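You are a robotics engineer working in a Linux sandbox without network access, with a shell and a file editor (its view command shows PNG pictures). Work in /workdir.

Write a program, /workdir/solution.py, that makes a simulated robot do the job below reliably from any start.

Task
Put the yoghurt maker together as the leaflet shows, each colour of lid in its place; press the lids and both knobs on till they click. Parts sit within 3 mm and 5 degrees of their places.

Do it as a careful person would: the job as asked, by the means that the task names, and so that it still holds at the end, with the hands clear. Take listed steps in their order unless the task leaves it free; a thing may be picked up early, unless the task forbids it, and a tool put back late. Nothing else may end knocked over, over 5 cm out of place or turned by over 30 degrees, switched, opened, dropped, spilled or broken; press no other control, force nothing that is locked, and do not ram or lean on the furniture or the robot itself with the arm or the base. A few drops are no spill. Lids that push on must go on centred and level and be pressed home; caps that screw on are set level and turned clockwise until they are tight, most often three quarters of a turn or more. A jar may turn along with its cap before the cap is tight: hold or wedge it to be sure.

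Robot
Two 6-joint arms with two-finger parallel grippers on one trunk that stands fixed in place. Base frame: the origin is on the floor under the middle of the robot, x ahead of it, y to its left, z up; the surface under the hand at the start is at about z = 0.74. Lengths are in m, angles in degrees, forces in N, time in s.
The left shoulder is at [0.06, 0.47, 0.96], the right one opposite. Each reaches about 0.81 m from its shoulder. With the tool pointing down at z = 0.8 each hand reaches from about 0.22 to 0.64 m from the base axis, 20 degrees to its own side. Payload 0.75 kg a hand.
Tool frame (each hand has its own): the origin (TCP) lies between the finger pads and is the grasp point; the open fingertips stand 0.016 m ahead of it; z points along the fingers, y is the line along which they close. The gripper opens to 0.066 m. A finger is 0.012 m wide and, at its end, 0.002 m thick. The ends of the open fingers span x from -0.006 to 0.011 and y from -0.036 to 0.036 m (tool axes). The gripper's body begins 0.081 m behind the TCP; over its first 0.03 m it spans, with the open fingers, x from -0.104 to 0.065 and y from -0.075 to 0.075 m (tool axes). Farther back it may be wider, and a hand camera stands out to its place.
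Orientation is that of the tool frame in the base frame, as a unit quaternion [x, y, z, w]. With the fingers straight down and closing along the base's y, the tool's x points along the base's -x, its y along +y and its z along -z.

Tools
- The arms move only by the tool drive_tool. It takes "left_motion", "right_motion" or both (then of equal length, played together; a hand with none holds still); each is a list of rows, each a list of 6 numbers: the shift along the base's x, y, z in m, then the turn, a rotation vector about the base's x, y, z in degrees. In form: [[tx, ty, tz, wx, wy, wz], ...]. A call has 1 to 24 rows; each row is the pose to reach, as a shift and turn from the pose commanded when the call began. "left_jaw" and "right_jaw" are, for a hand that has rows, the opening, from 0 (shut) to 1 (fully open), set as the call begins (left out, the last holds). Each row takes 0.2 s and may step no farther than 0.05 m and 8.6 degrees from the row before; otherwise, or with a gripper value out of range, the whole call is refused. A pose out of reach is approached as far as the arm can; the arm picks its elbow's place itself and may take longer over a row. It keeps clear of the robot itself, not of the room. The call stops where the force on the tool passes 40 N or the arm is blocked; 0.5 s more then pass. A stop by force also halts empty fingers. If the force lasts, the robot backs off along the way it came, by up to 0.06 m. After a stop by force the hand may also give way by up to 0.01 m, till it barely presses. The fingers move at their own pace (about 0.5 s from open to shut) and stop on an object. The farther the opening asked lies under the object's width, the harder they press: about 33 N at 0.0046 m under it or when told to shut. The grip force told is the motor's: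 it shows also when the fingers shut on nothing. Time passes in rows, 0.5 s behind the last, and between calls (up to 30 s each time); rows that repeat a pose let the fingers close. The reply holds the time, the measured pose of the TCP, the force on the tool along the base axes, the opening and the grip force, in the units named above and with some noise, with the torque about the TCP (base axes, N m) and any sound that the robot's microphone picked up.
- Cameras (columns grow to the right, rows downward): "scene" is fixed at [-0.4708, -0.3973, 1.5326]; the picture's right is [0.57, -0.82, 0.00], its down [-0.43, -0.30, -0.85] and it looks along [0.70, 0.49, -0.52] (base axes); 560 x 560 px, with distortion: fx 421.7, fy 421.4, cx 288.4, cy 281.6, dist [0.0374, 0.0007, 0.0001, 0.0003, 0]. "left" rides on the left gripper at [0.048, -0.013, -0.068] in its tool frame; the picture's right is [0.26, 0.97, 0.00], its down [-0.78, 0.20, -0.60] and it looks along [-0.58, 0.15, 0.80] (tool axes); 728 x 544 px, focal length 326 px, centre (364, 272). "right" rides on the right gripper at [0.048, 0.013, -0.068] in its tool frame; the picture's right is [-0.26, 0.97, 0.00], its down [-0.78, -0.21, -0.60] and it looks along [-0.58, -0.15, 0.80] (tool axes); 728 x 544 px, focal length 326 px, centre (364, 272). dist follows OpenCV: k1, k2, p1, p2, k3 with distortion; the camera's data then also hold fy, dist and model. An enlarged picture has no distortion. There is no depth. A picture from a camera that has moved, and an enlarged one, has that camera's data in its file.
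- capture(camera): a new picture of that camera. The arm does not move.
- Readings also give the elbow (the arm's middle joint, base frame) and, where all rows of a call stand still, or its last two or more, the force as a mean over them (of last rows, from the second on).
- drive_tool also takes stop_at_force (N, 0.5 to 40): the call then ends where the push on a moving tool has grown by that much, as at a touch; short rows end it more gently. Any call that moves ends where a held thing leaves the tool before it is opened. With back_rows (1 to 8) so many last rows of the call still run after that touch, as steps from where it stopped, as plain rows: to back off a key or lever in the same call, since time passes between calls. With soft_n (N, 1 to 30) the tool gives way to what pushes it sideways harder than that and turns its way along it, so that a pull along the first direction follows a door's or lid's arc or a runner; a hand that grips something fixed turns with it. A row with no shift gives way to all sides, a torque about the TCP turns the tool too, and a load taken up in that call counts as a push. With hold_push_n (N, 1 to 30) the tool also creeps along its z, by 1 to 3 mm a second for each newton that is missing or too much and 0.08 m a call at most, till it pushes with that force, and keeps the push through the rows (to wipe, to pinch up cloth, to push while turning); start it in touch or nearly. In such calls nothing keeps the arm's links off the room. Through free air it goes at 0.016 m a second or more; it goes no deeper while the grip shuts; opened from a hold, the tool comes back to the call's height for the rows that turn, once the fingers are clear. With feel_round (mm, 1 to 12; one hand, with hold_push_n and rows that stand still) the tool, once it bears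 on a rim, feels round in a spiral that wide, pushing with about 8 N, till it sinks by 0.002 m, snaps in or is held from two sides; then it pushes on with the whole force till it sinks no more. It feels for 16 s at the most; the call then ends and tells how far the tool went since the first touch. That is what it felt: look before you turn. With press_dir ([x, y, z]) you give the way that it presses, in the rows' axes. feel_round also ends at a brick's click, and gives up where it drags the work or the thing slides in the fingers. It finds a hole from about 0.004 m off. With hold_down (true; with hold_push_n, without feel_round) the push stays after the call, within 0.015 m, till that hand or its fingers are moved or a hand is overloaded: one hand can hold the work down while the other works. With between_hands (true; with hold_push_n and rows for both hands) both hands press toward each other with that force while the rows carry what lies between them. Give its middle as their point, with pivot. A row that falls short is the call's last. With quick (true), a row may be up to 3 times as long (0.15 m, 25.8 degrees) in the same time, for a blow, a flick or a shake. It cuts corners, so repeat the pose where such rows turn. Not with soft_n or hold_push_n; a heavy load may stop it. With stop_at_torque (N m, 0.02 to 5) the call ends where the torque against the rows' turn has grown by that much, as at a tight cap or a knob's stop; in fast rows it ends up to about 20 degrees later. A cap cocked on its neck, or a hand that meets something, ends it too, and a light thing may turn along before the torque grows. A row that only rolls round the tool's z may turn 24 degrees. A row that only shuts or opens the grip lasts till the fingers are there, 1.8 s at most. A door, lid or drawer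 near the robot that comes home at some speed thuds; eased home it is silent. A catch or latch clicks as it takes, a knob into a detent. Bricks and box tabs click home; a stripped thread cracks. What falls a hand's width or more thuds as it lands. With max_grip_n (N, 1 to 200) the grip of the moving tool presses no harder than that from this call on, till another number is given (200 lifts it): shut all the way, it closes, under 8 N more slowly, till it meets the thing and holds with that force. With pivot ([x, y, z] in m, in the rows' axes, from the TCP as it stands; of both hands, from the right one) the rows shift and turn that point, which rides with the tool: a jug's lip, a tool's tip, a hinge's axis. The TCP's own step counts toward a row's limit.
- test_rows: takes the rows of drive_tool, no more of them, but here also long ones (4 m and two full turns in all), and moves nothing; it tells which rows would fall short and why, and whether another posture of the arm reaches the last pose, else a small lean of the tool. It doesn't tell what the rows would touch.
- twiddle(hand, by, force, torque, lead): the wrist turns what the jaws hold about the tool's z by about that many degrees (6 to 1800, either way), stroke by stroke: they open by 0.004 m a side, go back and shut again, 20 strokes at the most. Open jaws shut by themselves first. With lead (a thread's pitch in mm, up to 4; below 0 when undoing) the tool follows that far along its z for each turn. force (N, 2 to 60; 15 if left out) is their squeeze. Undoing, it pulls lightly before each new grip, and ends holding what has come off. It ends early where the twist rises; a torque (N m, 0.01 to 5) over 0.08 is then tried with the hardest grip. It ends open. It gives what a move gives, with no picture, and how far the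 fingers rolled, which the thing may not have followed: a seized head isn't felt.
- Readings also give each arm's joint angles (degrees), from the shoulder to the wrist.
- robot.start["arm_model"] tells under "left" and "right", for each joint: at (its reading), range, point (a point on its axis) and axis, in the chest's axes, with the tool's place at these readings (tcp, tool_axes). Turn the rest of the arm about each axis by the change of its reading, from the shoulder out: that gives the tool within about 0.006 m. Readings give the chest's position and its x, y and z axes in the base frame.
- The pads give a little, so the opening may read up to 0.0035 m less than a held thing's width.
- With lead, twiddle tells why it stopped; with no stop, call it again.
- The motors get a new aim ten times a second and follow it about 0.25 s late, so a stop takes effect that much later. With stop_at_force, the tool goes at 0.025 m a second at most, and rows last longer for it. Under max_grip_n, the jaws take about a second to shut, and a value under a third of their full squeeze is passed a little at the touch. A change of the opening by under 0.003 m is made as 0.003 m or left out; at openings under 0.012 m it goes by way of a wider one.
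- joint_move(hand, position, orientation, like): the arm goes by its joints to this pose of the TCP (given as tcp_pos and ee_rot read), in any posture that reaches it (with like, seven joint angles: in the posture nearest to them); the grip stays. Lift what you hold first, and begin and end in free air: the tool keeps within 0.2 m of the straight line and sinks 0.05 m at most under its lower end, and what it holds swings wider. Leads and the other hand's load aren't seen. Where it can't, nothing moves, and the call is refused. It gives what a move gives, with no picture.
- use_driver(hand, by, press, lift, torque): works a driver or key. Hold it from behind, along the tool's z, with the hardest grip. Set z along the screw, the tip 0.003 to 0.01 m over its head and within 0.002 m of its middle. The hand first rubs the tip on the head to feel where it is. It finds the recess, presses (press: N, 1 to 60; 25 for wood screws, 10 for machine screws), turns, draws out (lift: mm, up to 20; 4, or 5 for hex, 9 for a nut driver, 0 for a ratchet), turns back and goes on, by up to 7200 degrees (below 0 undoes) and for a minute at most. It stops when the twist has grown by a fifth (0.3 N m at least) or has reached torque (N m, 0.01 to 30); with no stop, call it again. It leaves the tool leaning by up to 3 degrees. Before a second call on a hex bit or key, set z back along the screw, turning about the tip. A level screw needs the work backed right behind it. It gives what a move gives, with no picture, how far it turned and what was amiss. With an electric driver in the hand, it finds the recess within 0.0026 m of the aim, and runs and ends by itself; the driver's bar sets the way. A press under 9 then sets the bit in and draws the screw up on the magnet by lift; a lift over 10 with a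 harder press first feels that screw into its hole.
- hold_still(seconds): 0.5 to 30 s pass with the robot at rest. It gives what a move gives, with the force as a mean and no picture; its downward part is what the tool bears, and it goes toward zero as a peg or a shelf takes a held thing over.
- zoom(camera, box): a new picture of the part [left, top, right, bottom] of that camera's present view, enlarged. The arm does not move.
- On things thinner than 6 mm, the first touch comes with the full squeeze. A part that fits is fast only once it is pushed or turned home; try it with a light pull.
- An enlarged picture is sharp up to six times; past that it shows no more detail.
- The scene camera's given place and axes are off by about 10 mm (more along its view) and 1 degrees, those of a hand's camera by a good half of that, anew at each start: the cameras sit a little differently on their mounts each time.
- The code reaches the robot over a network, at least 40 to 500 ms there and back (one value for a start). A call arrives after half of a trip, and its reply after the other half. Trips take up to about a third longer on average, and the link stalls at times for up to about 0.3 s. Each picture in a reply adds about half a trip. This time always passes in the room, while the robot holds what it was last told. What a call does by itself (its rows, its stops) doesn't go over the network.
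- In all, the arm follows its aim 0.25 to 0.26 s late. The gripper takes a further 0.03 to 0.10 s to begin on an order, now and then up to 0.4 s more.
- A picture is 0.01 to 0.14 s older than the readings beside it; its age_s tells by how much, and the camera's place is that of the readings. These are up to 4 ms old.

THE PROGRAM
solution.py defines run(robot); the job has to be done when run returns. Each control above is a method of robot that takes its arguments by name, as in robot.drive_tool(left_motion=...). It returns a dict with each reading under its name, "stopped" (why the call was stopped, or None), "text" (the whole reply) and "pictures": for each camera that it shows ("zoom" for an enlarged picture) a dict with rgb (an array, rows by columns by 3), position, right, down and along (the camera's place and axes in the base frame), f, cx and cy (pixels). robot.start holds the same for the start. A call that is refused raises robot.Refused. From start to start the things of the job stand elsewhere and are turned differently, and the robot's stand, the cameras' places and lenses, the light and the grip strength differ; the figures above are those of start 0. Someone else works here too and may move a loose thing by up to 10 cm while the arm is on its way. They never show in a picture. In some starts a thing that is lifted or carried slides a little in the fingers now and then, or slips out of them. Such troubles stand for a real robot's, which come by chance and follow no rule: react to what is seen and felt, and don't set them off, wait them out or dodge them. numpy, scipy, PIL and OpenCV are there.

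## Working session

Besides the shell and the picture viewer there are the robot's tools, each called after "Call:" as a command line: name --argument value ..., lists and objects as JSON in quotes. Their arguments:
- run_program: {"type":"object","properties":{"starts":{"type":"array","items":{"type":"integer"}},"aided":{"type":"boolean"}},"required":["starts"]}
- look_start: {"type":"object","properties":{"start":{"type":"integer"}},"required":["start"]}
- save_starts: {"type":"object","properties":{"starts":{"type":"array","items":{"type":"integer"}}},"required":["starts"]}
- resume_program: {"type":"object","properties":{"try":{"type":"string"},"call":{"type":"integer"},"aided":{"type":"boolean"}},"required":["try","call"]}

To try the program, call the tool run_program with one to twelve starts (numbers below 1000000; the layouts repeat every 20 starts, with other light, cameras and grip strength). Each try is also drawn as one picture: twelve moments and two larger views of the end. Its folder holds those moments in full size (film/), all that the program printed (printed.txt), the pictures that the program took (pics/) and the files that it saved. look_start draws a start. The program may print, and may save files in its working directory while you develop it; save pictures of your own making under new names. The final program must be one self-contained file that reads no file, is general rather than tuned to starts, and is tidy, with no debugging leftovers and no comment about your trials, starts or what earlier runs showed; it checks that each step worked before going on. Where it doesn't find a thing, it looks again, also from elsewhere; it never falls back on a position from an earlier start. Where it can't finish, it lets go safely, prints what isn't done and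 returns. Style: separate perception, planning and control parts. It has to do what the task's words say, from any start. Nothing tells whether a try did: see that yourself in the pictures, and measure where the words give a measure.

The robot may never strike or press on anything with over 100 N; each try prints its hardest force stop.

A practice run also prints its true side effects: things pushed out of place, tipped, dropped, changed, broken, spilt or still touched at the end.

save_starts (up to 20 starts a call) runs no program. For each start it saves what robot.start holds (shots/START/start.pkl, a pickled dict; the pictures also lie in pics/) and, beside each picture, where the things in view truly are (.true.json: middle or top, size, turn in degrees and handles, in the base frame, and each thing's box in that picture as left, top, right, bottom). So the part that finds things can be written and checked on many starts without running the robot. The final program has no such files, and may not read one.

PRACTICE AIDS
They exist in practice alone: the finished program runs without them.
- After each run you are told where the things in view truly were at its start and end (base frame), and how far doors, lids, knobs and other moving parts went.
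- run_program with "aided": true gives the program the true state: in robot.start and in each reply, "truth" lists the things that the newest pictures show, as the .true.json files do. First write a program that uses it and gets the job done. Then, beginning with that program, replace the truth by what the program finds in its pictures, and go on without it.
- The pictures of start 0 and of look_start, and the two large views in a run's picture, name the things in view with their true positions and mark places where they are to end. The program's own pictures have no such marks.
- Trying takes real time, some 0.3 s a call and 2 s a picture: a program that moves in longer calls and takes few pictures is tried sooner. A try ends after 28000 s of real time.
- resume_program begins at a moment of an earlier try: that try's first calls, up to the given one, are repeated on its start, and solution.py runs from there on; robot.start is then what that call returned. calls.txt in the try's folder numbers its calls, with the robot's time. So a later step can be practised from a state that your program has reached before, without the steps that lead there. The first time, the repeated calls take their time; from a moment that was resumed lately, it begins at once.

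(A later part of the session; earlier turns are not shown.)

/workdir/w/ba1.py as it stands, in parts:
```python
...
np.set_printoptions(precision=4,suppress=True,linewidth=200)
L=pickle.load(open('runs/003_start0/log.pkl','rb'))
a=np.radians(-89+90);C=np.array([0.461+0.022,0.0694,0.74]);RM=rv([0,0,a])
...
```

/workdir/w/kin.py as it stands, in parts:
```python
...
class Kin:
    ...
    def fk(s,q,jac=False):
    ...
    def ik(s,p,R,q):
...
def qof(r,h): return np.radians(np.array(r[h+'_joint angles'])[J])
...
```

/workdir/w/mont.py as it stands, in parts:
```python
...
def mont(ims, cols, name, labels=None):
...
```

View /workdir/w/a.png

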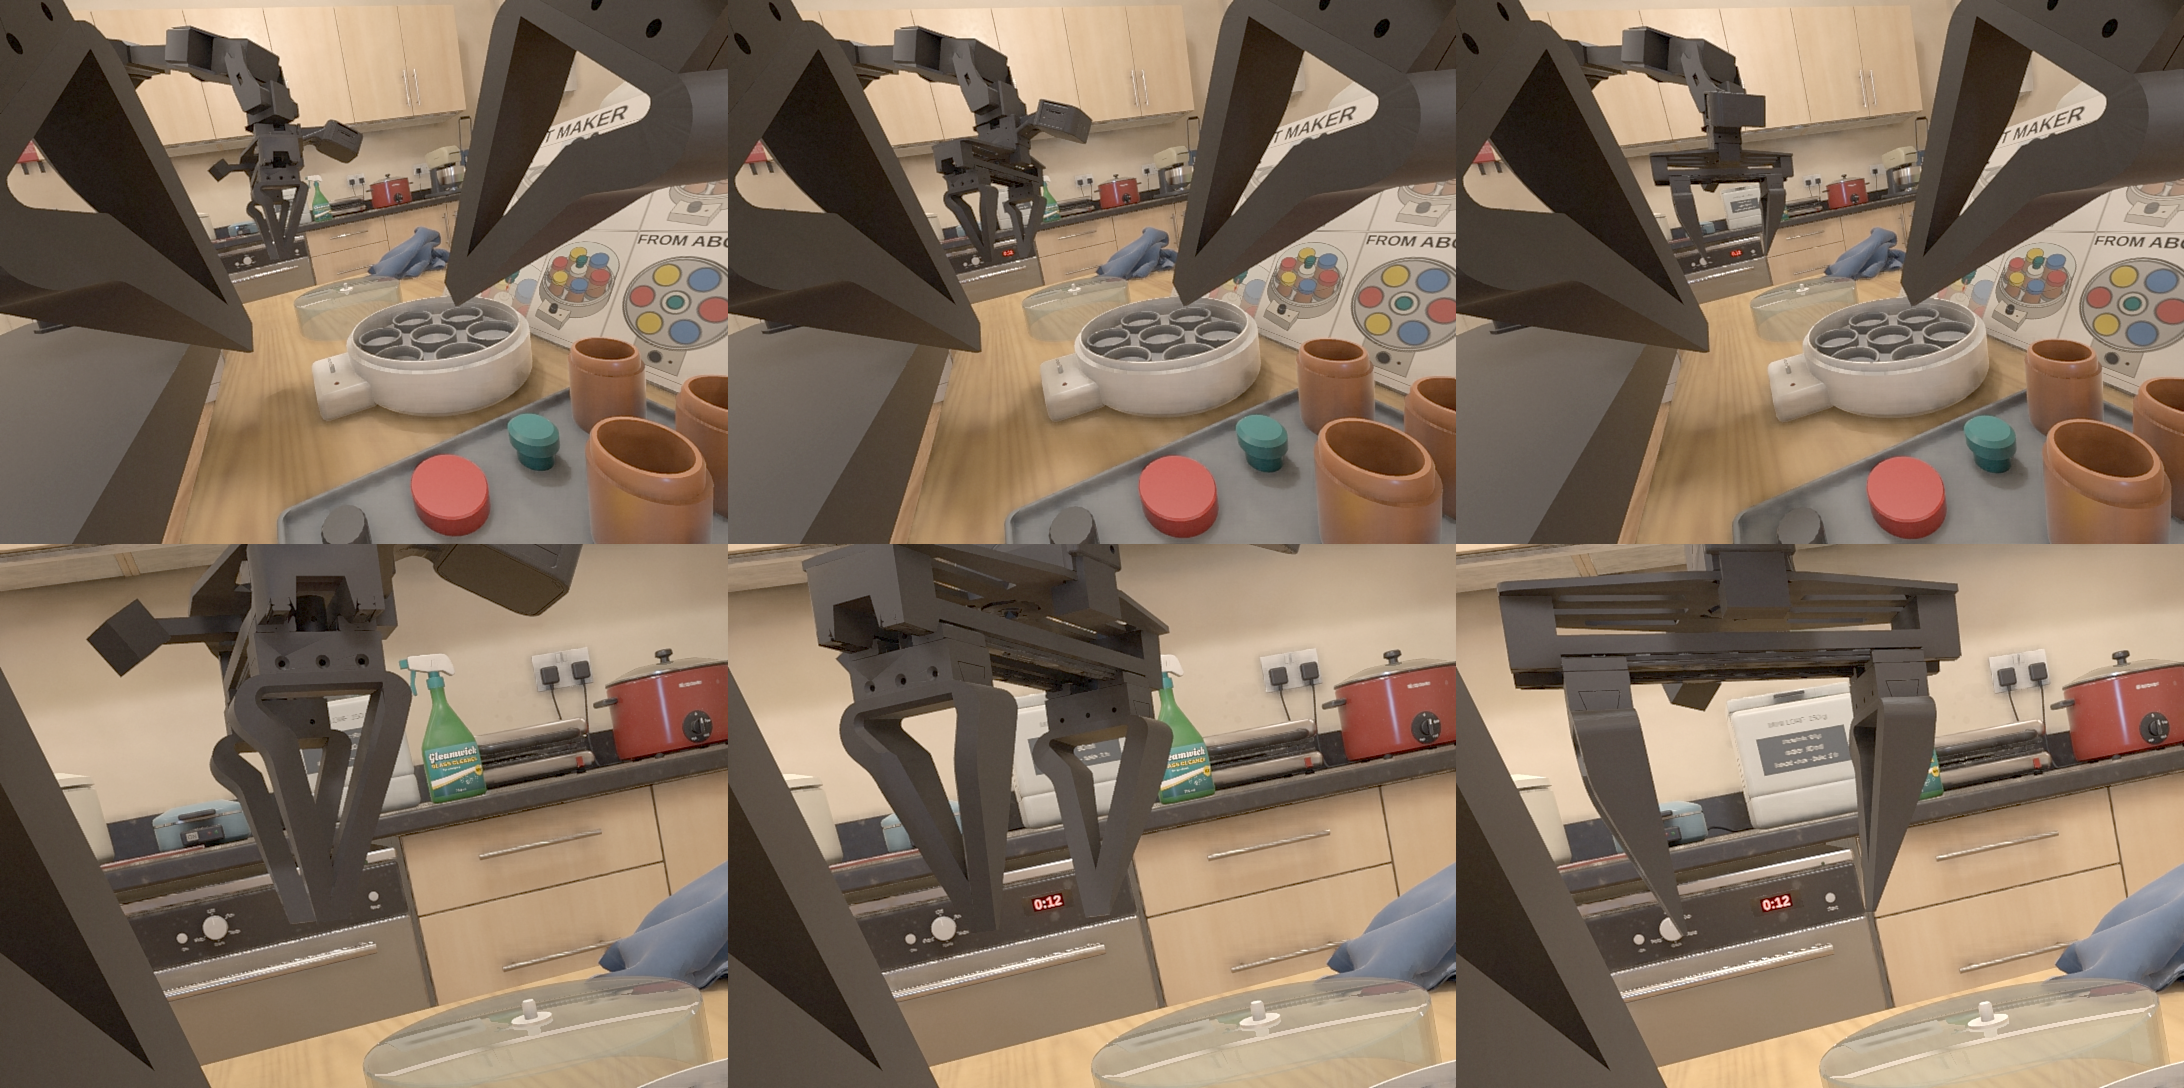

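```bash
cd /workdir; mkdir -p src; cat > src/10_geometry.py <<'E'
# ---------------------------------------------------------------------------
# Geometry. A pose is a 4 x 4 matrix; lengths are in m, angles in radians.
# ---------------------------------------------------------------------------

MM = 1e-3
DEG = np.pi / 180
UP = np.array([0.0, 0.0, 1.0])


def turn(vector):
    """Rotation matrix (or matrices) of a rotation vector."""
    return Rotation.from_rotvec(vector).as_matrix()


def turn_vector(matrix):
    return Rotation.from_matrix(matrix).as_rotvec()


def pose_of(position=(0, 0, 0), rotation=None):
    pose = np.eye(4)
    pose[:3, 3] = position
    if rotation is not None:
        pose[:3, :3] = rotation
    return pose


def inverse(pose):
    return pose_of(-pose[:3, :3].T @ pose[:3, 3], pose[:3, :3].T)


def carry(pose, points):
    """Points of the pose's frame, in the outer frame."""
    return np.asarray(points, float) @ pose[:3, :3].T + pose[:3, 3]


def shifted(pose, shift):
    return pose_of(pose[:3, 3] + shift, pose[:3, :3])


def twisted(pose, twist, pivot):
    """The pose turned by twist[3:] about the pivot, then shifted by twist[:3]."""
    spin = turn(twist[3:])
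    return pose_of(pivot + spin @ (pose[:3, 3] - pivot) + twist[:3], spin @ pose[:3, :3])


def difference(goal, pose):
    """Shift and turn that lead from a pose to the goal."""
    return np.r_[goal[:3, 3] - pose[:3, 3], turn_vector(goal[:3, :3] @ pose[:3, :3].T)]


def unit(vectors):
    return vectors / np.maximum(np.linalg.norm(vectors, axis=-1, keepdims=True), 1e-12)


def length(vector):
    return float(np.linalg.norm(vector))


def level(angle):
    """Horizontal unit vector with this bearing."""
    return np.array([np.cos(angle), np.sin(angle), 0.0])


def bearing(vector):
    return float(np.arctan2(vector[1], vector[0]))


def wrapped(angle):
    return (angle + np.pi) % (2 * np.pi) - np.pi


def aligning(start, end):
    """Rotation vector of the shortest turn from one unit vector to another."""
    axis = np.cross(start, end)
    return unit(axis) * np.arctan2(length(axis), start @ end)


def tilt_of(pose):
    return length(aligning(pose[:3, 2], UP))


E
cat > src/20_shapes.py <<'E'
# ---------------------------------------------------------------------------
# The things of the job, as solids of revolution with their foot at z = 0.
# ---------------------------------------------------------------------------


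class Shape:
    """What a thing shows to a camera and what it hides.

    rings:  x, y, r, z, near, far: a round edge; near and far are the signs of the change in
            lightness going outward across it, on the camera's side and beyond (0: either).
    sides:  x, y, r, z0, z1: a cylinder, seen as two straight outlines.
    solids: x, y, inner r, outer r, z0, z1: a tube that hides what is behind it.
    lines:  x0, y0, z0, x1, y1, z1: a straight edge.
    """

    def __init__(self, rings=(), sides=(), solids=(), lines=(), scale=MM):
        self.rings = np.reshape(rings, (-1, 6)) * ([scale] * 4 + [1, 1])
        self.sides = np.reshape(sides, (-1, 5)) * scale
        self.solids = np.reshape(solids, (-1, 6)) * scale
        self.lines = np.reshape(lines, (-1, 6)) * scale

    def at(self, offset):
        x, y, z = offset
        return Shape(self.rings + [x, y, 0, z, 0, 0], self.sides + [x, y, 0, z, z],
                     self.solids + [x, y, 0, 0, z, z], self.lines + [x, y, z] * 2, scale=1)

    def __add__(self, other):
        return Shape(*(np.vstack([getattr(self, name), getattr(other, name)])
                       for name in ("rings", "sides", "solids", "lines")), scale=1)

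    def blank(self):
        """The same solid without edges."""
        return Shape(solids=self.solids, scale=1)

    def edge_points(self, eye, step):
        """Points on the edges, `step` radians apart as seen from the eye, with the edge's
        direction, the direction outward across it and the expected sign."""
        found = []

        def add(points, along, outward, sign):
            sight = unit(points - eye)
            swept = np.cumsum(np.r_[0.5 * step, np.linalg.norm(np.diff(sight, axis=0), axis=1)])
            keep = np.flatnonzero(np.diff(np.floor(swept / step)) > 0)
            found.append([np.broadcast_to(v, points.shape)[keep] for v in (points, along, outward)]
                         + [np.broadcast_to(sign, len(points))[keep]])

        def count(size, place):
            return int(np.clip(3 * size / (step * length(place - eye)), 8, 2000))

        for x, y, r, z, near, far in self.rings:
            centre = np.array([x, y, z])
            angle = np.linspace(0, 2 * np.pi, count(2 * np.pi * r, centre))
            outward = np.c_[np.cos(angle), np.sin(angle), 0 * angle]
            facing = outward @ (eye - centre) > r
            add(centre + r * outward, np.cross(UP, outward), outward, np.where(facing, near, far))
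        for x, y, r, z0, z1 in self.sides:
            toward = eye[:2] - [x, y]
            if length(toward) > 1.05 * r:
                heights = np.linspace(z0, z1, count(z1 - z0, np.array([x, y, z0])))
                for hand in (-1, 1):
                    outward = level(bearing(toward) + hand * np.arccos(r / length(toward)))
                    add([x, y, 0] + r * outward + np.outer(heights, UP), UP, outward, 0)
        for start, end in self.lines.reshape(-1, 2, 3):
            along = unit(end - start)
            add(np.linspace(start, end, count(length(end - start), start)), along,
                unit(np.cross(along, start - eye)), 0)
        return [np.concatenate(column) for column in zip(*found)]

    def hides(self, eye, points, margin=-0.2 * MM):
        """Which points lie behind the solids, grown by the margin."""
        ray = points - eye
        flat = ray[:, 0] ** 2 + ray[:, 1] ** 2 + 1e-12
        rise = np.where(np.abs(ray[:, 2]) < 1e-9, 1e-9, ray[:, 2])
        hidden = np.zeros(len(points), bool)
        for x, y, inner, outer, z0, z1 in self.solids:
            offset = eye[:2] - [x, y]
            slope = ray[:, :2] @ offset
            ends = np.clip((np.array([[z0 - margin], [z1 + margin]]) - eye[2]) / rise, 0, 1)
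            first, last = ends.min(0), ends.max(0)
            stops = np.array([np.clip(-slope / flat, first, last), first, last])
            square = flat * stops ** 2 + 2 * slope * stops + offset @ offset
            hidden |= ((last > first) & (square[0] < (outer + margin) ** 2)
                       & (square.max(0) > max(inner - margin, 0) ** 2 * (inner > 0)))
        return hidden


E
cat > src/30_fit.py <<'E'
# ---------------------------------------------------------------------------
# Perception: pictures, and fitting a shape's edges to them.
# ---------------------------------------------------------------------------


class View:
    """A picture and the pose of its camera (x right, y down, z along)."""

    def __init__(self, picture, camera):
        self.rgb = picture["rgb"]
        self.height, self.width = self.rgb.shape[:2]
        self.focal = picture["f"]
        self.centre = np.array([picture["cx"], picture["cy"]]) - 0.5
        self.camera = camera
        smooth = cv2.GaussianBlur(self.rgb.astype(np.float32) / 255, (0, 0), 0.8)
        self.lab = cv2.cvtColor(smooth, cv2.COLOR_RGB2Lab)
        self.covered = np.zeros((self.height, self.width), bool)
        self._fields = {}

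    @property
    def eye(self):
        return self.camera[:3, 3]

    def project(self, points):
        local = (points - self.eye) @ self.camera[:3, :3]
        return self.centre + self.focal * local[..., :2] / np.maximum(local[..., 2:], 1e-3)

    def rays(self, pixels):
        slopes = (np.asarray(pixels, float) - self.centre) / self.focal
        local = np.concatenate([slopes, np.ones_like(slopes[..., :1])], axis=-1)
        return unit(local @ self.camera[:3, :3].T)

    def on_plane(self, pixels, height):
        rays = self.rays(pixels)
        return self.eye + rays * (height - self.eye[2]) / np.minimum(rays[..., 2:], -1e-3)

    def look_up(self, image, pixels):
        columns = np.clip(np.rint(pixels[..., 0]), 0, self.width - 1).astype(int)
        rows = np.clip(np.rint(pixels[..., 1]), 0, self.height - 1).astype(int)
        return image[rows, columns]

    def shows(self, pixels, border=5):
        inside = (pixels > border) & (pixels < [self.width - 1 - border, self.height - 1 - border])
        return inside.all(-1) & ~self.look_up(self.covered, pixels)

    def edge_field(self, blur):
        """For each pixel: the lightness gradient and the doubled direction of the colour
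        gradient, both levelled to at most one and spread over `blur` pixels."""
        if not self._fields:
            gx, gy = (cv2.Sobel(self.lab, cv2.CV_32F, *order) / 8 for order in ((1, 0), (0, 1)))
            xx, yy, xy = (gx * gx).sum(2), (gy * gy).sum(2), (gx * gy).sum(2)
            strength = np.sqrt(xx + yy)
            floor = 3 * float(np.median(strength)) + 0.3
            light = 1 / (strength + floor)
            colour = light / (strength + 1e-6)
            field = np.dstack([gx[..., 0] * light, gy[..., 0] * light,
                               (xx - yy) * colour, 2 * xy * colour])
            field[self.covered] = 0
            self._fields[0] = field
        if blur not in self._fields:
            self._fields[blur] = cv2.GaussianBlur(self._fields[0], (0, 0), blur)
        return self._fields[blur]

    def edge_profiles(self, pixels, normals, reach):
        """Offsets along the normals, and the change of colour there over two pixels."""
        offsets = np.arange(-reach - 1.5, reach + 1.51, 0.5)
        sideways = normals[:, ::-1] * [-1, 1]
        colour = 0
        for step in (-1.5, 0, 1.5):
            spots = (pixels + step * sideways)[:, None] + normals[:, None] * offsets[:, None]
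            colour = colour + cv2.remap(self.lab, spots.astype(np.float32), None,
                                        cv2.INTER_LINEAR, borderMode=cv2.BORDER_REPLICATE) / 3
        return offsets[2:-2], colour[:, 4:] - colour[:, :-4]


@dataclass
class Fit:
    """A shape's pose in a picture, and how well the picture bears it out."""

    pose: np.ndarray
    support: float          # share of the edge points in view that lie on an edge
    matched: int            # their number
    strain: float           # distance from the expected pose, in standard deviations
    spread: np.ndarray      # covariance of the shift of the shape's foot and of its turn

    def good(self, support=0.5, matched=25):
        return self.support >= support and self.matched >= matched


def freedom(pivot, origin, shifts=(0, 0, 0), turns=(0, 0, 0), axes=np.eye(3)):
    """Twists about the origin, one standard deviation each, for shifts along the axes and
    turns about the axes through the pivot."""
    columns = [np.r_[size * axis, 0, 0, 0] for size, axis in zip(shifts, axes.T) if size]
    columns += [size * np.r_[np.cross(axis, origin - pivot), axis]
                for size, axis in zip(turns, axes.T) if size]
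    return np.array(columns).T


class EdgeFitter:
    """Finds the pose near an expected one at which a shape's edges lie on the picture's."""

    def __init__(self, view, shape, expected, twists, screens=(), spacing=5):
        self.view, self.shape, self.expected, self.screens = view, shape, expected, screens
        values, vectors = np.linalg.eigh(twists @ twists.T)
        keep = values > 1e-12
        self.twists = vectors[:, keep] * np.sqrt(values[keep])
        self.size = self.twists.shape[1]
        self.step = spacing / view.focal

    def pose(self, x):
        return twisted(self.expected, self.twists @ x, self.expected[:3, 3])

    def samples(self, x):
        """The visible edge points in the shape's frame, their pixels, normals and signs."""
        view, pose = self.view, self.pose(x)
        eye = carry(inverse(pose), view.eye)
        local, along, outward, sign = self.shape.edge_points(eye, self.step)
        points = carry(pose, local)
        pixels = view.project(points)
        seen = view.shows(pixels) & ((points - view.eye) @ view.camera[:3, 2] > 0.02)
        seen &= ~self.shape.hides(eye, local)
        for shape, place in self.screens:
            back = inverse(place)
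            seen &= ~shape.hides(carry(back, view.eye), carry(back, points), 1.2 * MM)
        tangents = unit(view.project(carry(pose, local + 1e-5 * along)) - pixels)
        normals = tangents[:, ::-1] * [-1, 1]
        out = view.project(carry(pose, local + 1e-5 * outward)) - pixels
        normals *= np.where((normals * out).sum(1) < 0, -1, 1)[:, None]
        return local[seen], pixels[seen], normals[seen], sign[seen]

    def scores(self, xs, samples, blur):
        """Mean edge evidence under the samples for each row of xs."""
        stride = max(1, len(samples[0]) // 300)
        local, _, normals, sign = (column[::stride] for column in samples)
        twists = xs @ self.twists.T
        arms = local @ self.expected[:3, :3].T
        points = arms @ turn(twists[:, 3:]).transpose(0, 2, 1)
        points += (self.expected[:3, 3] + twists[:, :3])[:, None]
        nx, ny = normals.T
        either = np.where(sign == 0, 1.0, 0.4)
        weights = np.c_[0.6 * sign * nx, 0.6 * sign * ny,
                        either * (nx * nx - ny * ny), either * 2 * nx * ny]
        field = self.view.look_up(self.view.edge_field(blur), self.view.project(points))
        return np.einsum("knc,nc->k", field, weights.astype(np.float32)) / len(local)

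    def search(self, rng, draws):
        """Cross-entropy search from the prior, on ever sharper edge fields."""
        mean, scatter = np.zeros(self.size), np.eye(self.size) * 1.3 ** 2
        for count, blur in zip([4] + [1] * 7, (4, 4, 2.5, 2.5, 1.5, 1.5, 1, 1)):
            samples = self.samples(mean)
            if len(samples[0]) < 6:
                break
            xs = rng.multivariate_normal(mean, scatter, count * draws)
            worth = self.scores(xs, samples, blur) * (1 - 0.006 * (xs ** 2).sum(1))
            best = xs[np.argsort(-worth)[:max(8, draws // 20)]]
            mean = best[:len(best) // 2].mean(0)
            scatter = 0.7 * np.atleast_2d(np.cov(best.T)) + 0.3 * scatter * 0.5
        return mean

    def matches(self, samples, reach):
        """For each sample: the offset of the nearest strong edge, and whether there is one."""
        _, pixels, normals, sign = samples
        offsets, change = self.view.edge_profiles(pixels, normals, reach)
        strength = np.linalg.norm(change, axis=2) * (change[..., 0] * sign[:, None] >= 0)
        middle = strength[:, 1:-1]
        peak = (middle >= strength[:, :-2]) & (middle > strength[:, 2:]) & (middle > 1.5)
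        worth = peak * np.sqrt(middle) * np.exp(-(offsets[1:-1] / reach) ** 2)
        rows, best = np.arange(len(pixels)), worth.argmax(1) + 1
        before, top, after = (strength[rows, best + k] for k in (-1, 0, 1))
        exact = 0.25 * (before - after) / np.minimum(before - 2 * top + after, -1e-6)
        return offsets[best] + np.clip(exact, -0.5, 0.5), worth.max(1) > 0

    def refine(self, x, reaches=(4, 3, 2, 2)):
        """Robust Gauss-Newton steps onto the nearest edges."""
        view, information = self.view, np.eye(self.size)
        for reach in reaches:
            samples = self.samples(x)
            local, pixels, normals, _ = samples
            if len(local) < 6:
                return Fit(self.expected, 0.0, 0, 0.0, self.twists @ self.twists.T)
            offsets, found = self.matches(samples, reach)
            targets = pixels + normals * offsets[:, None]

            def misses(at):
                return ((view.project(carry(self.pose(at), local)) - targets) * normals).sum(1)

            miss = misses(x)
            slopes = np.array([misses(x + 1e-3 * e) - miss for e in np.eye(self.size)]).T * 1e3
            for _ in range(3):
                weights = found / (1 + (3 * miss / reach) ** 2) ** 2
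                information = (slopes.T * weights) @ slopes + np.eye(self.size)
                x = x - np.linalg.solve(information, (slopes.T * weights) @ miss + x)
                miss = misses(x)
        on_edge = found & (np.abs(miss) < 0.9)
        spread = self.twists @ np.linalg.inv(information) @ self.twists.T
        return Fit(self.pose(x), float(on_edge.mean()), int(on_edge.sum()), length(x), spread)

    def fit(self, tries=2, draws=250):
        rng = np.random.default_rng(0)
        starts = [np.zeros(self.size)] + [self.search(rng, draws) for _ in range(tries)]
        fits = [self.refine(x) for x in starts]
        return max(fits, key=lambda fit: fit.matched * fit.support * (1 - 0.006 * fit.strain ** 2))


E
cat > src/00_head.py <<'E'
"""Assembles the yoghurt maker."""

from dataclasses import dataclass, field

import cv2
import numpy as np
from scipy.optimize import least_squares
from scipy.spatial.transform import Rotation

E
cat > w/core.py <<'E'
import glob,sys,pickle
for _f in sorted(glob.glob('/workdir/src/*.py')):
    exec(compile(open(_f).read(),_f,'exec'))
from mont import mont
np.set_printoptions(precision=2,suppress=True,linewidth=200)
def campose(pic): return pose_of(pic['position'],Rotation.from_matrix(np.column_stack([pic['right'],pic['down'],pic['along']])).as_matrix())
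def dark_mask(v,thr=19):
    m=(v.lab[...,0]<thr).astype(np.uint8)
    m=cv2.morphologyEx(m,cv2.MORPH_OPEN,np.ones((13,13),np.uint8))
    n,l=cv2.connectedComponents(m);keep=set(l[-1])|set(l[:,0])|set(l[:,-1]);keep.discard(0)
    return cv2.dilate(np.isin(l,list(keep)).astype(np.uint8),np.ones((15,15),np.uint8))>0
def draw(v,shape,pose,im=None,col=(0,255,0),screens=()):
    im=v.rgb.copy() if im is None else im
    f=EdgeFitter(v,shape,pose,np.eye(6),screens,spacing=6)
    for u in f.samples(np.zeros(6))[1]: cv2.circle(im,(int(u[0]*16),int(u[1]*16)),12,col,-1,cv2.LINE_AA,4)
    return im
E
cat > w/cal1.py <<'E'
from core import *
import time
SOCK=Shape(rings=[(0,0,23.7,30,-1,-1),(0,0,27,30,1,1),(0,0,23.7,40.2,0,0),(0,0,25,42,0,1),(0,0,27,42,-1,0)],solids=[(0,0,23.7,27,29,40.2),(0,0,25,27,40,42)])
MK=Shape(rings=[(0,0,93.85,56,1,1),(0,0,95.5,56,-1,0),(0,0,103,48,0,0)],solids=[(0,0,93.85,95.5,0,56),(0,0,93.85,103,0,48)])+SOCK
for k in range(6): MK=MK+SOCK.at(0.065*level((30+60*k)*DEG))
def process(run,mk,yaw):
    L=pickle.load(open(run+'/log.pkl','rb'));a=(yaw+90)*DEG
    M=pose_of(np.r_[mk,0.74]+0.022*level(a),turn(UP*a));out=[];ims=[];corr={}
    for n,e in enumerate(L):
        if e['tag']!='cap':continue
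        h=e['cam'];pic=e['r']['pictures'][h];C=campose(pic);v=View(pic,C@corr.get(h,np.eye(4)));v.covered=dark_mask(v)
        t=time.time();first=h not in corr
        tw=np.hstack([freedom(v.eye,M[:3,3],[8*MM if first else 4*MM]*3,[(4 if first else 1.5)*DEG]*3)])
        f=EdgeFitter(v,MK,M,tw).fit(tries=4 if first else 2,draws=600 if first else 250)
        Ct=M@inverse(f.pose)@v.camera
        if f.good(0.4):corr[h]=inverse(C)@Ct
        d=difference(Ct,C)
        print(n,h,f'{f.support:.2f} {f.matched} {f.strain:.1f} t={time.time()-t:.1f}',d[:3]/MM,d[3:]/DEG,np.sqrt(np.diag(f.spread))/np.r_[[MM]*3,[DEG]*3])
        out.append(dict(h=h,C=C,Ct=Ct,last=e['last'],sup=f.support,cmd=e['cmd'][h]));ims.append(draw(v,MK,f.pose))
    pickle.dump((L[0]['r']['arm_model'],M,out),open(run+'/cal.pkl','wb'))
    return ims
if __name__=='__main__':
    ims=process('runs/007_start8',[0.416,0.067],-94)
E
cd /workdir; PYTHONPATH=w python3 w/cal1.py
```

```text
Traceback (most recent call last):
  File "/workdir/w/cal1.py", line 1, in <module>
    from core import *
  File "/workdir/w/core.py", line 3, in <module>
    exec(compile(open(_f).read(),_f,'exec'))
    ~~~~^^^^^^^^^^^^^^^^^^^^^^^^^^^^^^^^^^^^
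  File "/workdir/src/00_head.py", line 5, in <module>
    import cv2
ModuleNotFoundError: No module named 'cv2'
```

```bash
cd /workdir; echo $PYTHONPATH; python3 w/cal1.py
```

```text
5 left 0.82 1070 2.8 t=1.0 [ 0.63  3.24 10.99] [-5.5   5.76  6.12] [0.11 0.07 0.11 0.09 0.09 0.05]
8 left 0.81 1047 0.2 t=0.3 [ 0.63  3.53 11.27] [-5.51  5.75  5.94] [0.11 0.08 0.12 0.1  0.09 0.05]
11 left 0.84 1117 0.3 t=0.3 [ 1.16  3.75 11.27] [-5.53  5.77  6.14] [0.1  0.07 0.11 0.09 0.08 0.05]
14 left 0.87 1317 4.4 t=0.3 [ 3.51  5.46 11.83] [-6.19  4.28  6.24] [0.04 0.04 0.06 0.07 0.07 0.03]
17 left 0.85 1203 3.1 t=0.4 [ 2.17  6.   10.04] [-6.24  3.62  7.35] [0.04 0.07 0.06 0.06 0.06 0.03]
20 left 0.89 1363 5.3 t=0.3 [ 2.69  4.56 11.76] [-5.97  4.99  6.07] [0.05 0.04 0.05 0.07 0.07 0.03]
23 left 0.89 1443 2.6 t=0.4 [3.75 6.3  9.4 ] [-6.    4.89  5.16] [0.04 0.03 0.04 0.05 0.06 0.02]
26 left 0.88 1408 0.2 t=0.4 [3.86 6.72 9.32] [-6.03  4.86  4.95] [0.04 0.03 0.04 0.06 0.06 0.03]
29 left 0.91 1495 0.3 t=0.4 [3.91 6.21 9.41] [-6.02  4.87  5.18] [0.03 0.03 0.04 0.05 0.05 0.02]
32 left 0.86 1064 5.2 t=0.4 [0.59 4.88 9.92] [-6.08  3.88  8.  ] [0.07 0.11 0.11 0.07 0.07 0.05]
35 left 0.91 1172 3.1 t=0.4 [2.82 8.21 9.58] [-5.39  4.38  8.82] [0.06 0.05 0.04 0.04 0.04 0.04]
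38 left 0.90 1465 6.2 t=0.4 [ 5.92  5.84 13.98] [-6.18  4.75  5.61] [0.03 0.02 0.03 0.05 0.05 0.02]
41 left 0.86 1147 3.5 t=0.3 [ 0.91  3.64 11.73] [-5.9   4.92  7.2 ] [0.08 0.09 0.1  0.08 0.07 0.05]
44 left 0.83 1080 0.1 t=0.3 [ 0.7   3.39 11.61] [-5.84  4.94  7.14] [0.1  0.09 0.11 0.08 0.08 0.05]
47 left 0.86 1145 0.3 t=0.3 [ 0.89  3.92 11.6 ] [-5.86  4.92  7.25] [0.09 0.08 0.1  0.08 0.07 0.05]
50 left 0.91 1513 4.6 t=0.4 [ 5.02  6.33 10.94] [-6.04  4.62  5.21] [0.03 0.02 0.03 0.05 0.05 0.02]
53 left 0.89 1334 5.1 t=0.4 [ 2.93  5.03 11.64] [-5.7   4.58  7.92] [0.04 0.04 0.04 0.05 0.05 0.03]
56 left 0.89 1122 2.3 t=0.3 [ 1.34  5.73 10.11] [-5.61  4.16  8.55] [0.07 0.09 0.08 0.06 0.05 0.05]
59 left 0.79 1167 6.0 t=0.3 [ 4.46  7.13 13.45] [-6.36  4.6   4.72] [0.06 0.06 0.08 0.11 0.11 0.04]
62 left 0.79 1156 0.3 t=0.4 [ 4.66  8.   13.02] [-6.51  4.62  4.54] [0.07 0.07 0.09 0.12 0.11 0.04]
65 left 0.81 1199 0.3 t=0.4 [ 4.66  7.29 13.32] [-6.46  4.56  4.83] [0.06 0.06 0.08 0.11 0.1  0.04]
68 left 0.93 1503 1.1 t=0.4 [ 4.21  5.51 11.84] [-6.04  4.87  5.57] [0.03 0.02 0.03 0.04 0.05 0.02]
71 left 0.90 1173 5.8 t=0.3 [ 3.38  6.36 10.96] [-5.49  4.28  8.71] [0.06 0.07 0.06 0.05 0.05 0.04]
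74 left 0.86 1243 6.0 t=0.3 [2.28 6.27 8.41] [-6.27  4.26  5.41] [0.06 0.06 0.08 0.08 0.09 0.03]
77 left 0.89 1156 5.1 t=0.3 [1.13 6.8  8.99] [-5.71  3.8   8.7 ] [0.06 0.08 0.06 0.05 0.05 0.04]
80 left 0.89 1150 0.2 t=0.3 [0.73 6.18 9.23] [-5.72  3.88  8.62] [0.07 0.08 0.07 0.05 0.05 0.04]
83 left 0.89 1134 0.3 t=0.3 [1.02 6.76 9.36] [-5.65  3.79  8.78] [0.06 0.08 0.07 0.05 0.05 0.04]
86 left 0.88 1220 4.2 t=0.4 [-0.32  5.37  8.56] [-5.16  5.45  7.75] [0.07 0.05 0.05 0.05 0.05 0.04]
89 left 0.91 1241 4.6 t=0.4 [ 5.06  8.7  10.56] [-5.35  3.58  9.28] [0.04 0.04 0.04 0.04 0.04 0.03]
92 left 0.87 1141 3.8 t=0.4 [ 1.56  3.47 11.99] [-5.73  4.82  7.66] [0.1  0.08 0.09 0.07 0.07 0.05]
95 left 0.89 1279 3.7 t=0.4 [ 3.56  6.12 11.16] [-5.82  3.6   8.3 ] [0.04 0.05 0.05 0.05 0.04 0.03]
98 left 0.88 1265 0.2 t=0.4 [ 3.26  5.95 11.15] [-5.87  3.61  8.18] [0.04 0.05 0.05 0.05 0.05 0.03]
101 left 0.89 1271 0.3 t=0.4 [ 3.68  6.35 11.07] [-5.84  3.58  8.33] [0.04 0.05 0.04 0.05 0.04 0.03]
104 left 0.88 1186 1.9 t=0.4 [ 5.37  8.09 11.28] [-5.51  3.    9.12] [0.04 0.05 0.04 0.04 0.04 0.03]
109 right 0.87 1293 1.6 t=1.0 [-8.89 -3.13  7.79] [ 0.2  -0.93 -1.38] [0.04 0.04 0.04 0.05 0.05 0.03]
112 right 0.88 1296 0.0 t=0.4 [-8.84 -3.02  7.85] [ 0.2  -0.97 -1.4 ] [0.04 0.04 0.04 0.05 0.05 0.03]
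115 right 0.88 1317 0.1 t=0.4 [-8.69 -3.41  7.85] [ 0.2  -0.92 -1.38] [0.04 0.03 0.03 0.04 0.04 0.03]
118 right 0.86 1266 0.3 t=0.4 [-9.47 -2.38  7.73] [ 0.15 -0.76 -1.32] [0.05 0.05 0.05 0.05 0.05 0.03]
121 right 0.73 1016 0.8 t=0.4 [-4.81 -4.05  9.26] [-0.39 -1.14 -1.57] [0.07 0.09 0.1  0.09 0.09 0.05]
124 right 0.80 1010 0.8 t=0.3 [-9.43 -4.73  6.45] [ 0.65 -0.73 -1.08] [0.08 0.07 0.07 0.05 0.05 0.05]
127 right 0.85 1187 0.2 t=0.4 [-10.3  -5.3   5.7] [ 0.67 -0.4  -0.99] [0.05 0.05 0.04 0.03 0.04 0.03]
130 right 0.86 1183 0.1 t=0.4 [-9.96 -4.8   6.01] [ 0.64 -0.44 -1.01] [0.05 0.05 0.04 0.04 0.04 0.04]
133 right 0.86 1197 0.1 t=0.4 [-10.17  -5.05   5.54] [ 0.68 -0.42 -0.96] [0.05 0.05 0.04 0.03 0.03 0.04]
136 right 0.84 1098 0.2 t=0.4 [-10.94  -4.94   4.88] [ 0.78 -0.15 -0.79] [0.05 0.05 0.03 0.03 0.03 0.04]
139 right 0.88 1364 1.0 t=0.4 [-5.89 -5.08  8.39] [-0.02 -1.18 -1.52] [0.03 0.04 0.04 0.05 0.04 0.02]
142 right 0.84 1255 0.3 t=0.4 [-7.94 -3.8   8.17] [ 0.11 -0.99 -1.4 ] [0.05 0.05 0.05 0.05 0.05 0.03]
145 right 0.83 1234 0.3 t=0.4 [-5.58 -7.25  6.58] [ 0.24 -0.9  -1.34] [0.05 0.06 0.04 0.04 0.04 0.04]
148 right 0.84 1234 0.1 t=0.4 [-5.42 -7.1   6.85] [ 0.16 -0.88 -1.37] [0.05 0.06 0.05 0.05 0.05 0.04]
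151 right 0.86 1269 0.0 t=0.4 [-5.45 -7.21  6.63] [ 0.17 -0.82 -1.36] [0.05 0.06 0.05 0.04 0.04 0.04]
154 right 0.85 1261 0.4 t=0.4 [-7.61 -4.79  7.52] [-0.11 -0.77 -1.42] [0.04 0.05 0.04 0.05 0.05 0.03]
157 right 0.80 1177 0.2 t=0.4 [-7.19 -3.6   8.37] [-0.2  -0.91 -1.5 ] [0.06 0.06 0.06 0.07 0.06 0.04]
160 right 0.80 777 0.4 t=0.3 [-6.42 -8.53  4.47] [ 0.39 -0.48 -1.21] [0.11 0.14 0.09 0.05 0.05 0.08]
163 right 0.83 1146 0.3 t=0.3 [-4.55 -7.64  6.64] [ 0.08 -0.85 -1.41] [0.05 0.08 0.06 0.05 0.05 0.04]
166 right 0.83 1150 0.1 t=0.3 [-4.64 -7.32  6.88] [ 0.03 -0.85 -1.42] [0.06 0.08 0.06 0.05 0.05 0.04]
169 right 0.84 1181 0.1 t=0.4 [-4.67 -7.5   6.53] [ 0.09 -0.84 -1.42] [0.05 0.07 0.05 0.05 0.05 0.04]
172 right 0.84 1276 0.5 t=0.4 [-5.93 -4.02  8.99] [-0.43 -1.25 -1.51] [0.04 0.06 0.05 0.06 0.06 0.04]
175 right 0.81 1073 0.4 t=0.3 [-4.24 -6.92  7.24] [-0.3  -0.92 -1.51] [0.06 0.1  0.08 0.06 0.06 0.05]
178 right 0.86 1216 1.0 t=0.4 [-10.61  -2.07   7.26] [ 0.62 -0.83 -1.18] [0.06 0.05 0.05 0.05 0.05 0.04]
181 right 0.76 1087 1.2 t=0.3 [-2.87 -5.77  8.49] [-0.6  -1.04 -1.65] [0.05 0.09 0.08 0.07 0.07 0.04]
184 right 0.74 1034 0.1 t=0.3 [-2.71 -5.74  8.41] [-0.66 -1.02 -1.68] [0.06 0.09 0.09 0.08 0.08 0.04]
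187 right 0.79 1146 0.1 t=0.3 [-3.06 -5.87  8.38] [-0.57 -1.06 -1.62] [0.05 0.08 0.07 0.07 0.07 0.04]
190 right 0.75 1064 0.4 t=0.4 [-5.86 -3.39  8.94] [-0.52 -0.95 -1.54] [0.06 0.08 0.08 0.08 0.07 0.04]
193 right 0.80 1138 0.4 t=0.4 [-3.63 -6.23  8.26] [-0.19 -1.12 -1.49] [0.06 0.08 0.07 0.06 0.07 0.04]
196 right 0.76 924 0.7 t=0.3 [-7.75 -4.49  7.56] [ 0.13 -0.64 -1.28] [0.1  0.1  0.1  0.07 0.07 0.06]
199 right 0.85 1297 0.7 t=0.4 [-4.26 -5.28  8.9 ] [-0.09 -1.24 -1.54] [0.04 0.05 0.05 0.06 0.06 0.03]
202 right 0.85 1268 0.1 t=0.4 [-4.13 -4.91  9.18] [-0.14 -1.24 -1.57] [0.05 0.05 0.05 0.06 0.06 0.03]
205 right 0.85 1296 0.1 t=0.4 [-4.41 -5.34  8.87] [-0.07 -1.26 -1.54] [0.04 0.05 0.05 0.06 0.06 0.03]
208 right 0.83 1110 0.7 t=0.4 [-8.3  -5.34  6.85] [ 0.27 -0.65 -1.21] [0.06 0.07 0.06 0.05 0.05 0.04]
```

```bash
cd /workdir; cat > w/cal2.py <<'E'
from core import *
from kin import Kin,qof
run=sys.argv[1]
L=pickle.load(open(run+'/log.pkl','rb'));st=L[0]['r']
_,M,D=pickle.load(open(run+'/cal.pkl','rb'))
for h in ['left','right']:
    K=Kin(st,h);E=[d for d in D if d['h']==h and d['sup']>0.6]
    FK=lambda q:pose_of(*K.fk(q))
    X0=np.mean([inverse(FK(qof(d['last'],h)))@d['C'] for d in E],0);X0[:3,:3]=Rotation.from_matrix(X0[:3,:3]).as_matrix()
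    for d in E:
        T=d['C']@inverse(X0);d['q']=K.ik(T[:3,3],T[:3,:3],qof(d['last'],h))
        d['qc']=K.ik(*d['cmd'],d['q'])
        # gravity torques from rough masses
        q=d['q'];R=np.eye(3);t=np.zeros(3);P=[];A=[]
        for i in range(6):
            A.append(R@K.ax[i]);P.append(R@K.pt[i]+t);Ri=turn(K.ax[i]*(q[i]-K.at[i]));t=t+R@(K.pt[i]-Ri@K.pt[i]);R=R@Ri
        tcp=R@K.p0+t
        ms=[(1,0.8,0.65*P[2]+0.35*P[1]),(2,0.32,0.5*(P[2]+P[3])),(3,0.41,0.5*(P[3]+P[4])),(4,0.12,P[4]*0.7+0.3*tcp),(5,0.6,0.35*P[4]+0.65*tcp)]
        d['tau']=np.array([sum(A[j]@np.cross(c-P[j],-9.81*m*UP) for k,m,c in ms if k>=j) for j in range(6)])
    print(h,'tau range',np.min([d['tau'] for d in E],0),np.max([d['tau'] for d in E],0))
    def model(x,d,opt):
        dq=x[:6].copy()
        if 'sag' in opt:dq+=x[12:18]*d['tau']
        if 'play' in opt:dq+=x[18:24]*np.tanh(d['tau']/0.03)
        if 'fric' in opt:dq+=x[24:30]*(d['qc']-d['q'])*30
        if 'gain' in opt:dq+=x[33:39]*(d['q']-E[0]['q'])
        W=pose_of([x[30],x[31],x[32]])
        return W@FK(d['q']+dq)@X0@pose_of(x[6:9],turn(x[9:12]))
    pr=np.r_[[1*DEG]*3,[5*DEG]*3,[6*MM]*3,[0.8*DEG]*3,[0.3*DEG]*3,[2*DEG]*3,[0.5*DEG]*6,[0.3*DEG]*6,0.7*MM,0.7*MM,0.3*MM,[0.02]*6]
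    for opt in ['','sag','sag play','sag play fric','sag play fric gain']:
        def res(z,pri=True):
            r=np.array([difference(d['Ct'],model(z*pr,d,opt)) for d in E])/np.r_[[MM]*3,[DEG]*3]
            return np.r_[(r/np.r_[[0.3]*3,[0.1]*3]).ravel(),z] if pri else r
        z=least_squares(res,np.zeros(len(pr))).x;x=z*pr
        print(' ',opt,'rms',np.sqrt((res(z,False)**2).mean(0)),'max',np.abs(res(z,False)).max(0));print('     off',x[:6]/DEG,'cam',x[6:9]/MM,x[9:12]/DEG,'W',x[30:33]/MM);print('     sag',x[12:18]/DEG,'play',x[18:24]/DEG,'fric',x[24:30]/DEG,'gain',x[33:]*100)
E
python3 w/cal2.py runs/007_start8
```

```text
left tau range [ 0.    5.58  3.05 -0.22 -0.14 -0.  ] [0.   8.71 3.42 0.24 0.39 0.  ]
   rms [0.33 0.27 0.28 0.06 0.06 0.06] max [0.79 1.04 0.54 0.22 0.12 0.1 ]
     off [-3.04 -0.58  0.23  7.87 -1.16  1.12] cam [ 1.49  2.92 -3.87] [0.26 0.2  0.09] W [-5.07  2.25  0.3 ]
     sag [-0.  0. -0.  0.  0.  0.] play [ 0. -0. -0. -0. -0. -0.] fric [-0. -0. -0. -0.  0.  0.] gain [0. 0. 0. 0. 0. 0.]
  sag rms [0.32 0.29 0.24 0.07 0.06 0.06] max [0.73 1.09 0.48 0.23 0.13 0.11]
     off [-3.05 -0.96  0.94  7.88 -1.15  1.11] cam [ 1.57  2.34 -3.64] [0.29 0.22 0.09] W [-4.6   1.81  0.2 ]
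     sag [ 0.    0.03 -0.18 -0.06  0.02 -0.02] play [ 0.  0. -0. -0.  0. -0.] fric [-0.  0. -0.  0. -0.  0.] gain [0. 0. 0. 0. 0. 0.]
  sag play rms [0.32 0.29 0.24 0.07 0.06 0.06] max [0.74 1.09 0.46 0.22 0.13 0.11]
     off [-3.05 -0.76  0.81  7.88 -1.15  1.11] cam [ 1.58  2.32 -3.64] [0.3  0.22 0.1 ] W [-4.63  1.81  0.19]
     sag [-0.    0.03 -0.21 -0.29 -0.1  -0.02] play [ 0.   -0.19  0.2   0.03  0.03 -0.05] fric [-0. -0.  0. -0. -0. -0.] gain [0. 0. 0. 0. 0. 0.]
  sag play fric rms [0.31 0.27 0.24 0.07 0.06 0.06] max [0.7  0.97 0.42 0.23 0.12 0.1 ]
     off [-3.03 -0.84  0.93  7.89 -1.14  1.11] cam [ 1.51  2.21 -3.43] [0.28 0.23 0.1 ] W [-4.41  1.91  0.2 ]
     sag [-0.    0.04 -0.24 -0.17 -0.06 -0.02] play [ 0.   -0.21  0.23  0.01  0.02 -0.05] fric [ 0.13 -0.02 -0.02 -0.03 -0.04 -0.01] gain [0. 0. 0. 0. 0. 0.]
  sag play fric gain rms [0.25 0.3  0.21 0.08 0.05 0.05] max [0.52 1.04 0.43 0.28 0.11 0.12]
     off [-3.08 -0.4   1.18  7.91 -1.35  1.03] cam [ 1.85  2.88 -5.05] [0.19 0.22 0.1 ] W [-3.88  1.59  0.01]
     sag [ 0.   -0.02 -0.33  0.31  1.03 -0.03] play [ 0.   -0.1   0.3   0.02  0.05 -0.05] fric [ 0.13 -0.02 -0.01  0.03  0.    0.05] gain [-1.09 -0.21 -0.66 -0.    0.55 -0.3 ]
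right tau range [ 0.    6.71  3.23 -0.17  0.09  0.  ] [0.   9.02 3.6  0.23 0.45 0.  ]
   rms [0.21 0.18 0.19 0.09 0.07 0.04] max [0.52 0.39 0.45 0.2  0.14 0.06]
     off [ 0.52 -0.07  0.14 -0.85 -0.83  1.96] cam [ -2.44   1.28 -12.46] [ 0.07 -0.55 -0.3 ] W [ 0.71 -0.58 -0.15]
     sag [ 0.  0. -0.  0. -0. -0.] play [-0. -0.  0. -0. -0.  0.] fric [ 0.  0. -0.  0. -0. -0.] gain [0. 0. 0. 0. 0. 0.]
  sag rms [0.21 0.2  0.18 0.06 0.05 0.03] max [0.54 0.42 0.41 0.12 0.13 0.06]
     off [ 0.5   0.02  0.34 -0.82 -0.62  1.93] cam [ -2.31   1.76 -12.38] [-0.07 -0.54 -0.29] W [ 0.7  -0.36 -0.04]
     sag [ 0.   -0.01 -0.02  0.53 -0.83  0.01] play [ 0.  0.  0. -0. -0.  0.] fric [-0. -0. -0. -0.  0. -0.] gain [0. 0. 0. 0. 0. 0.]
  sag play rms [0.21 0.2  0.18 0.06 0.05 0.03] max [0.55 0.42 0.41 0.12 0.12 0.05]
     off [ 0.5   0.02  0.28 -0.82 -0.62  1.93] cam [ -2.31   1.77 -12.37] [-0.07 -0.54 -0.29] W [ 0.7  -0.36 -0.04]
     sag [ 0.   -0.01 -0.02  0.48 -0.83  0.01] play [-0.    0.    0.07  0.01  0.    0.01] fric [ 0. -0. -0. -0.  0.  0.] gain [0. 0. 0. 0. 0. 0.]
  sag play fric rms [0.2  0.2  0.18 0.06 0.05 0.03] max [0.5  0.41 0.43 0.12 0.12 0.05]
     off [ 0.49  0.06  0.27 -0.82 -0.61  1.93] cam [ -2.3    1.85 -12.3 ] [-0.07 -0.53 -0.29] W [ 0.61 -0.42 -0.04]
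     sag [ 0.   -0.02 -0.02  0.5  -0.85  0.01] play [0.   0.02 0.07 0.01 0.   0.01] fric [0.04 0.01 0.01 0.   0.01 0.02] gain [0. 0. 0. 0. 0. 0.]
  sag play fric gain rms [0.2  0.18 0.15 0.05 0.04 0.03] max [0.53 0.41 0.38 0.09 0.11 0.08]
     off [ 0.46  0.43 -0.21 -0.85 -0.88  1.93] cam [ -2.38   2.29 -13.26] [-0.02 -0.54 -0.29] W [ 0.36 -0.52  0.02]
     sag [-0.   -0.05  0.08  0.78  0.33  0.  ] play [ 0.    0.11 -0.05 -0.   -0.01  0.01] fric [ 0.05 -0.    0.    0.02 -0.02  0.  ] gain [-0.74  0.31  0.19  0.32  0.83  0.05]
```

```bash
cd /workdir
rm -f w/a.png; python3 - <<'E'
import sys; sys.path.insert(0,'w')
from core import *
L=pickle.load(open('runs/003_start0/log.pkl','rb'))
J=[e for e in L if e['tag']=='jaw']
L2=pickle.load(open('runs/007_start8/log.pkl','rb'))
ims=[J[4]['r']['pictures']['left']['rgb'],J[1]['r']['pictures']['left']['rgb'],L2[112]['r']['pictures']['right']['rgb'],L2[14]['r']['pictures']['left']['rgb']]
out=[]
for im in ims:
    im=(np.clip(im/140.,0,1)**0.7*255).astype('uint8').copy()
    for x in range(0,728,50): cv2.line(im,(x,0),(x,543),(0,160,255),1);cv2.putText(im,str(x),(x+2,12),0,0.4,(255,0,0))
    for y in range(0,544,50): cv2.line(im,(0,y),(727,y),(0,160,255),1);cv2.putText(im,str(y),(2,y-2),0,0.4,(255,0,0))
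    out.append(im)
mont(out,2,'w/a.png')
E
```

```text
(no output)
```

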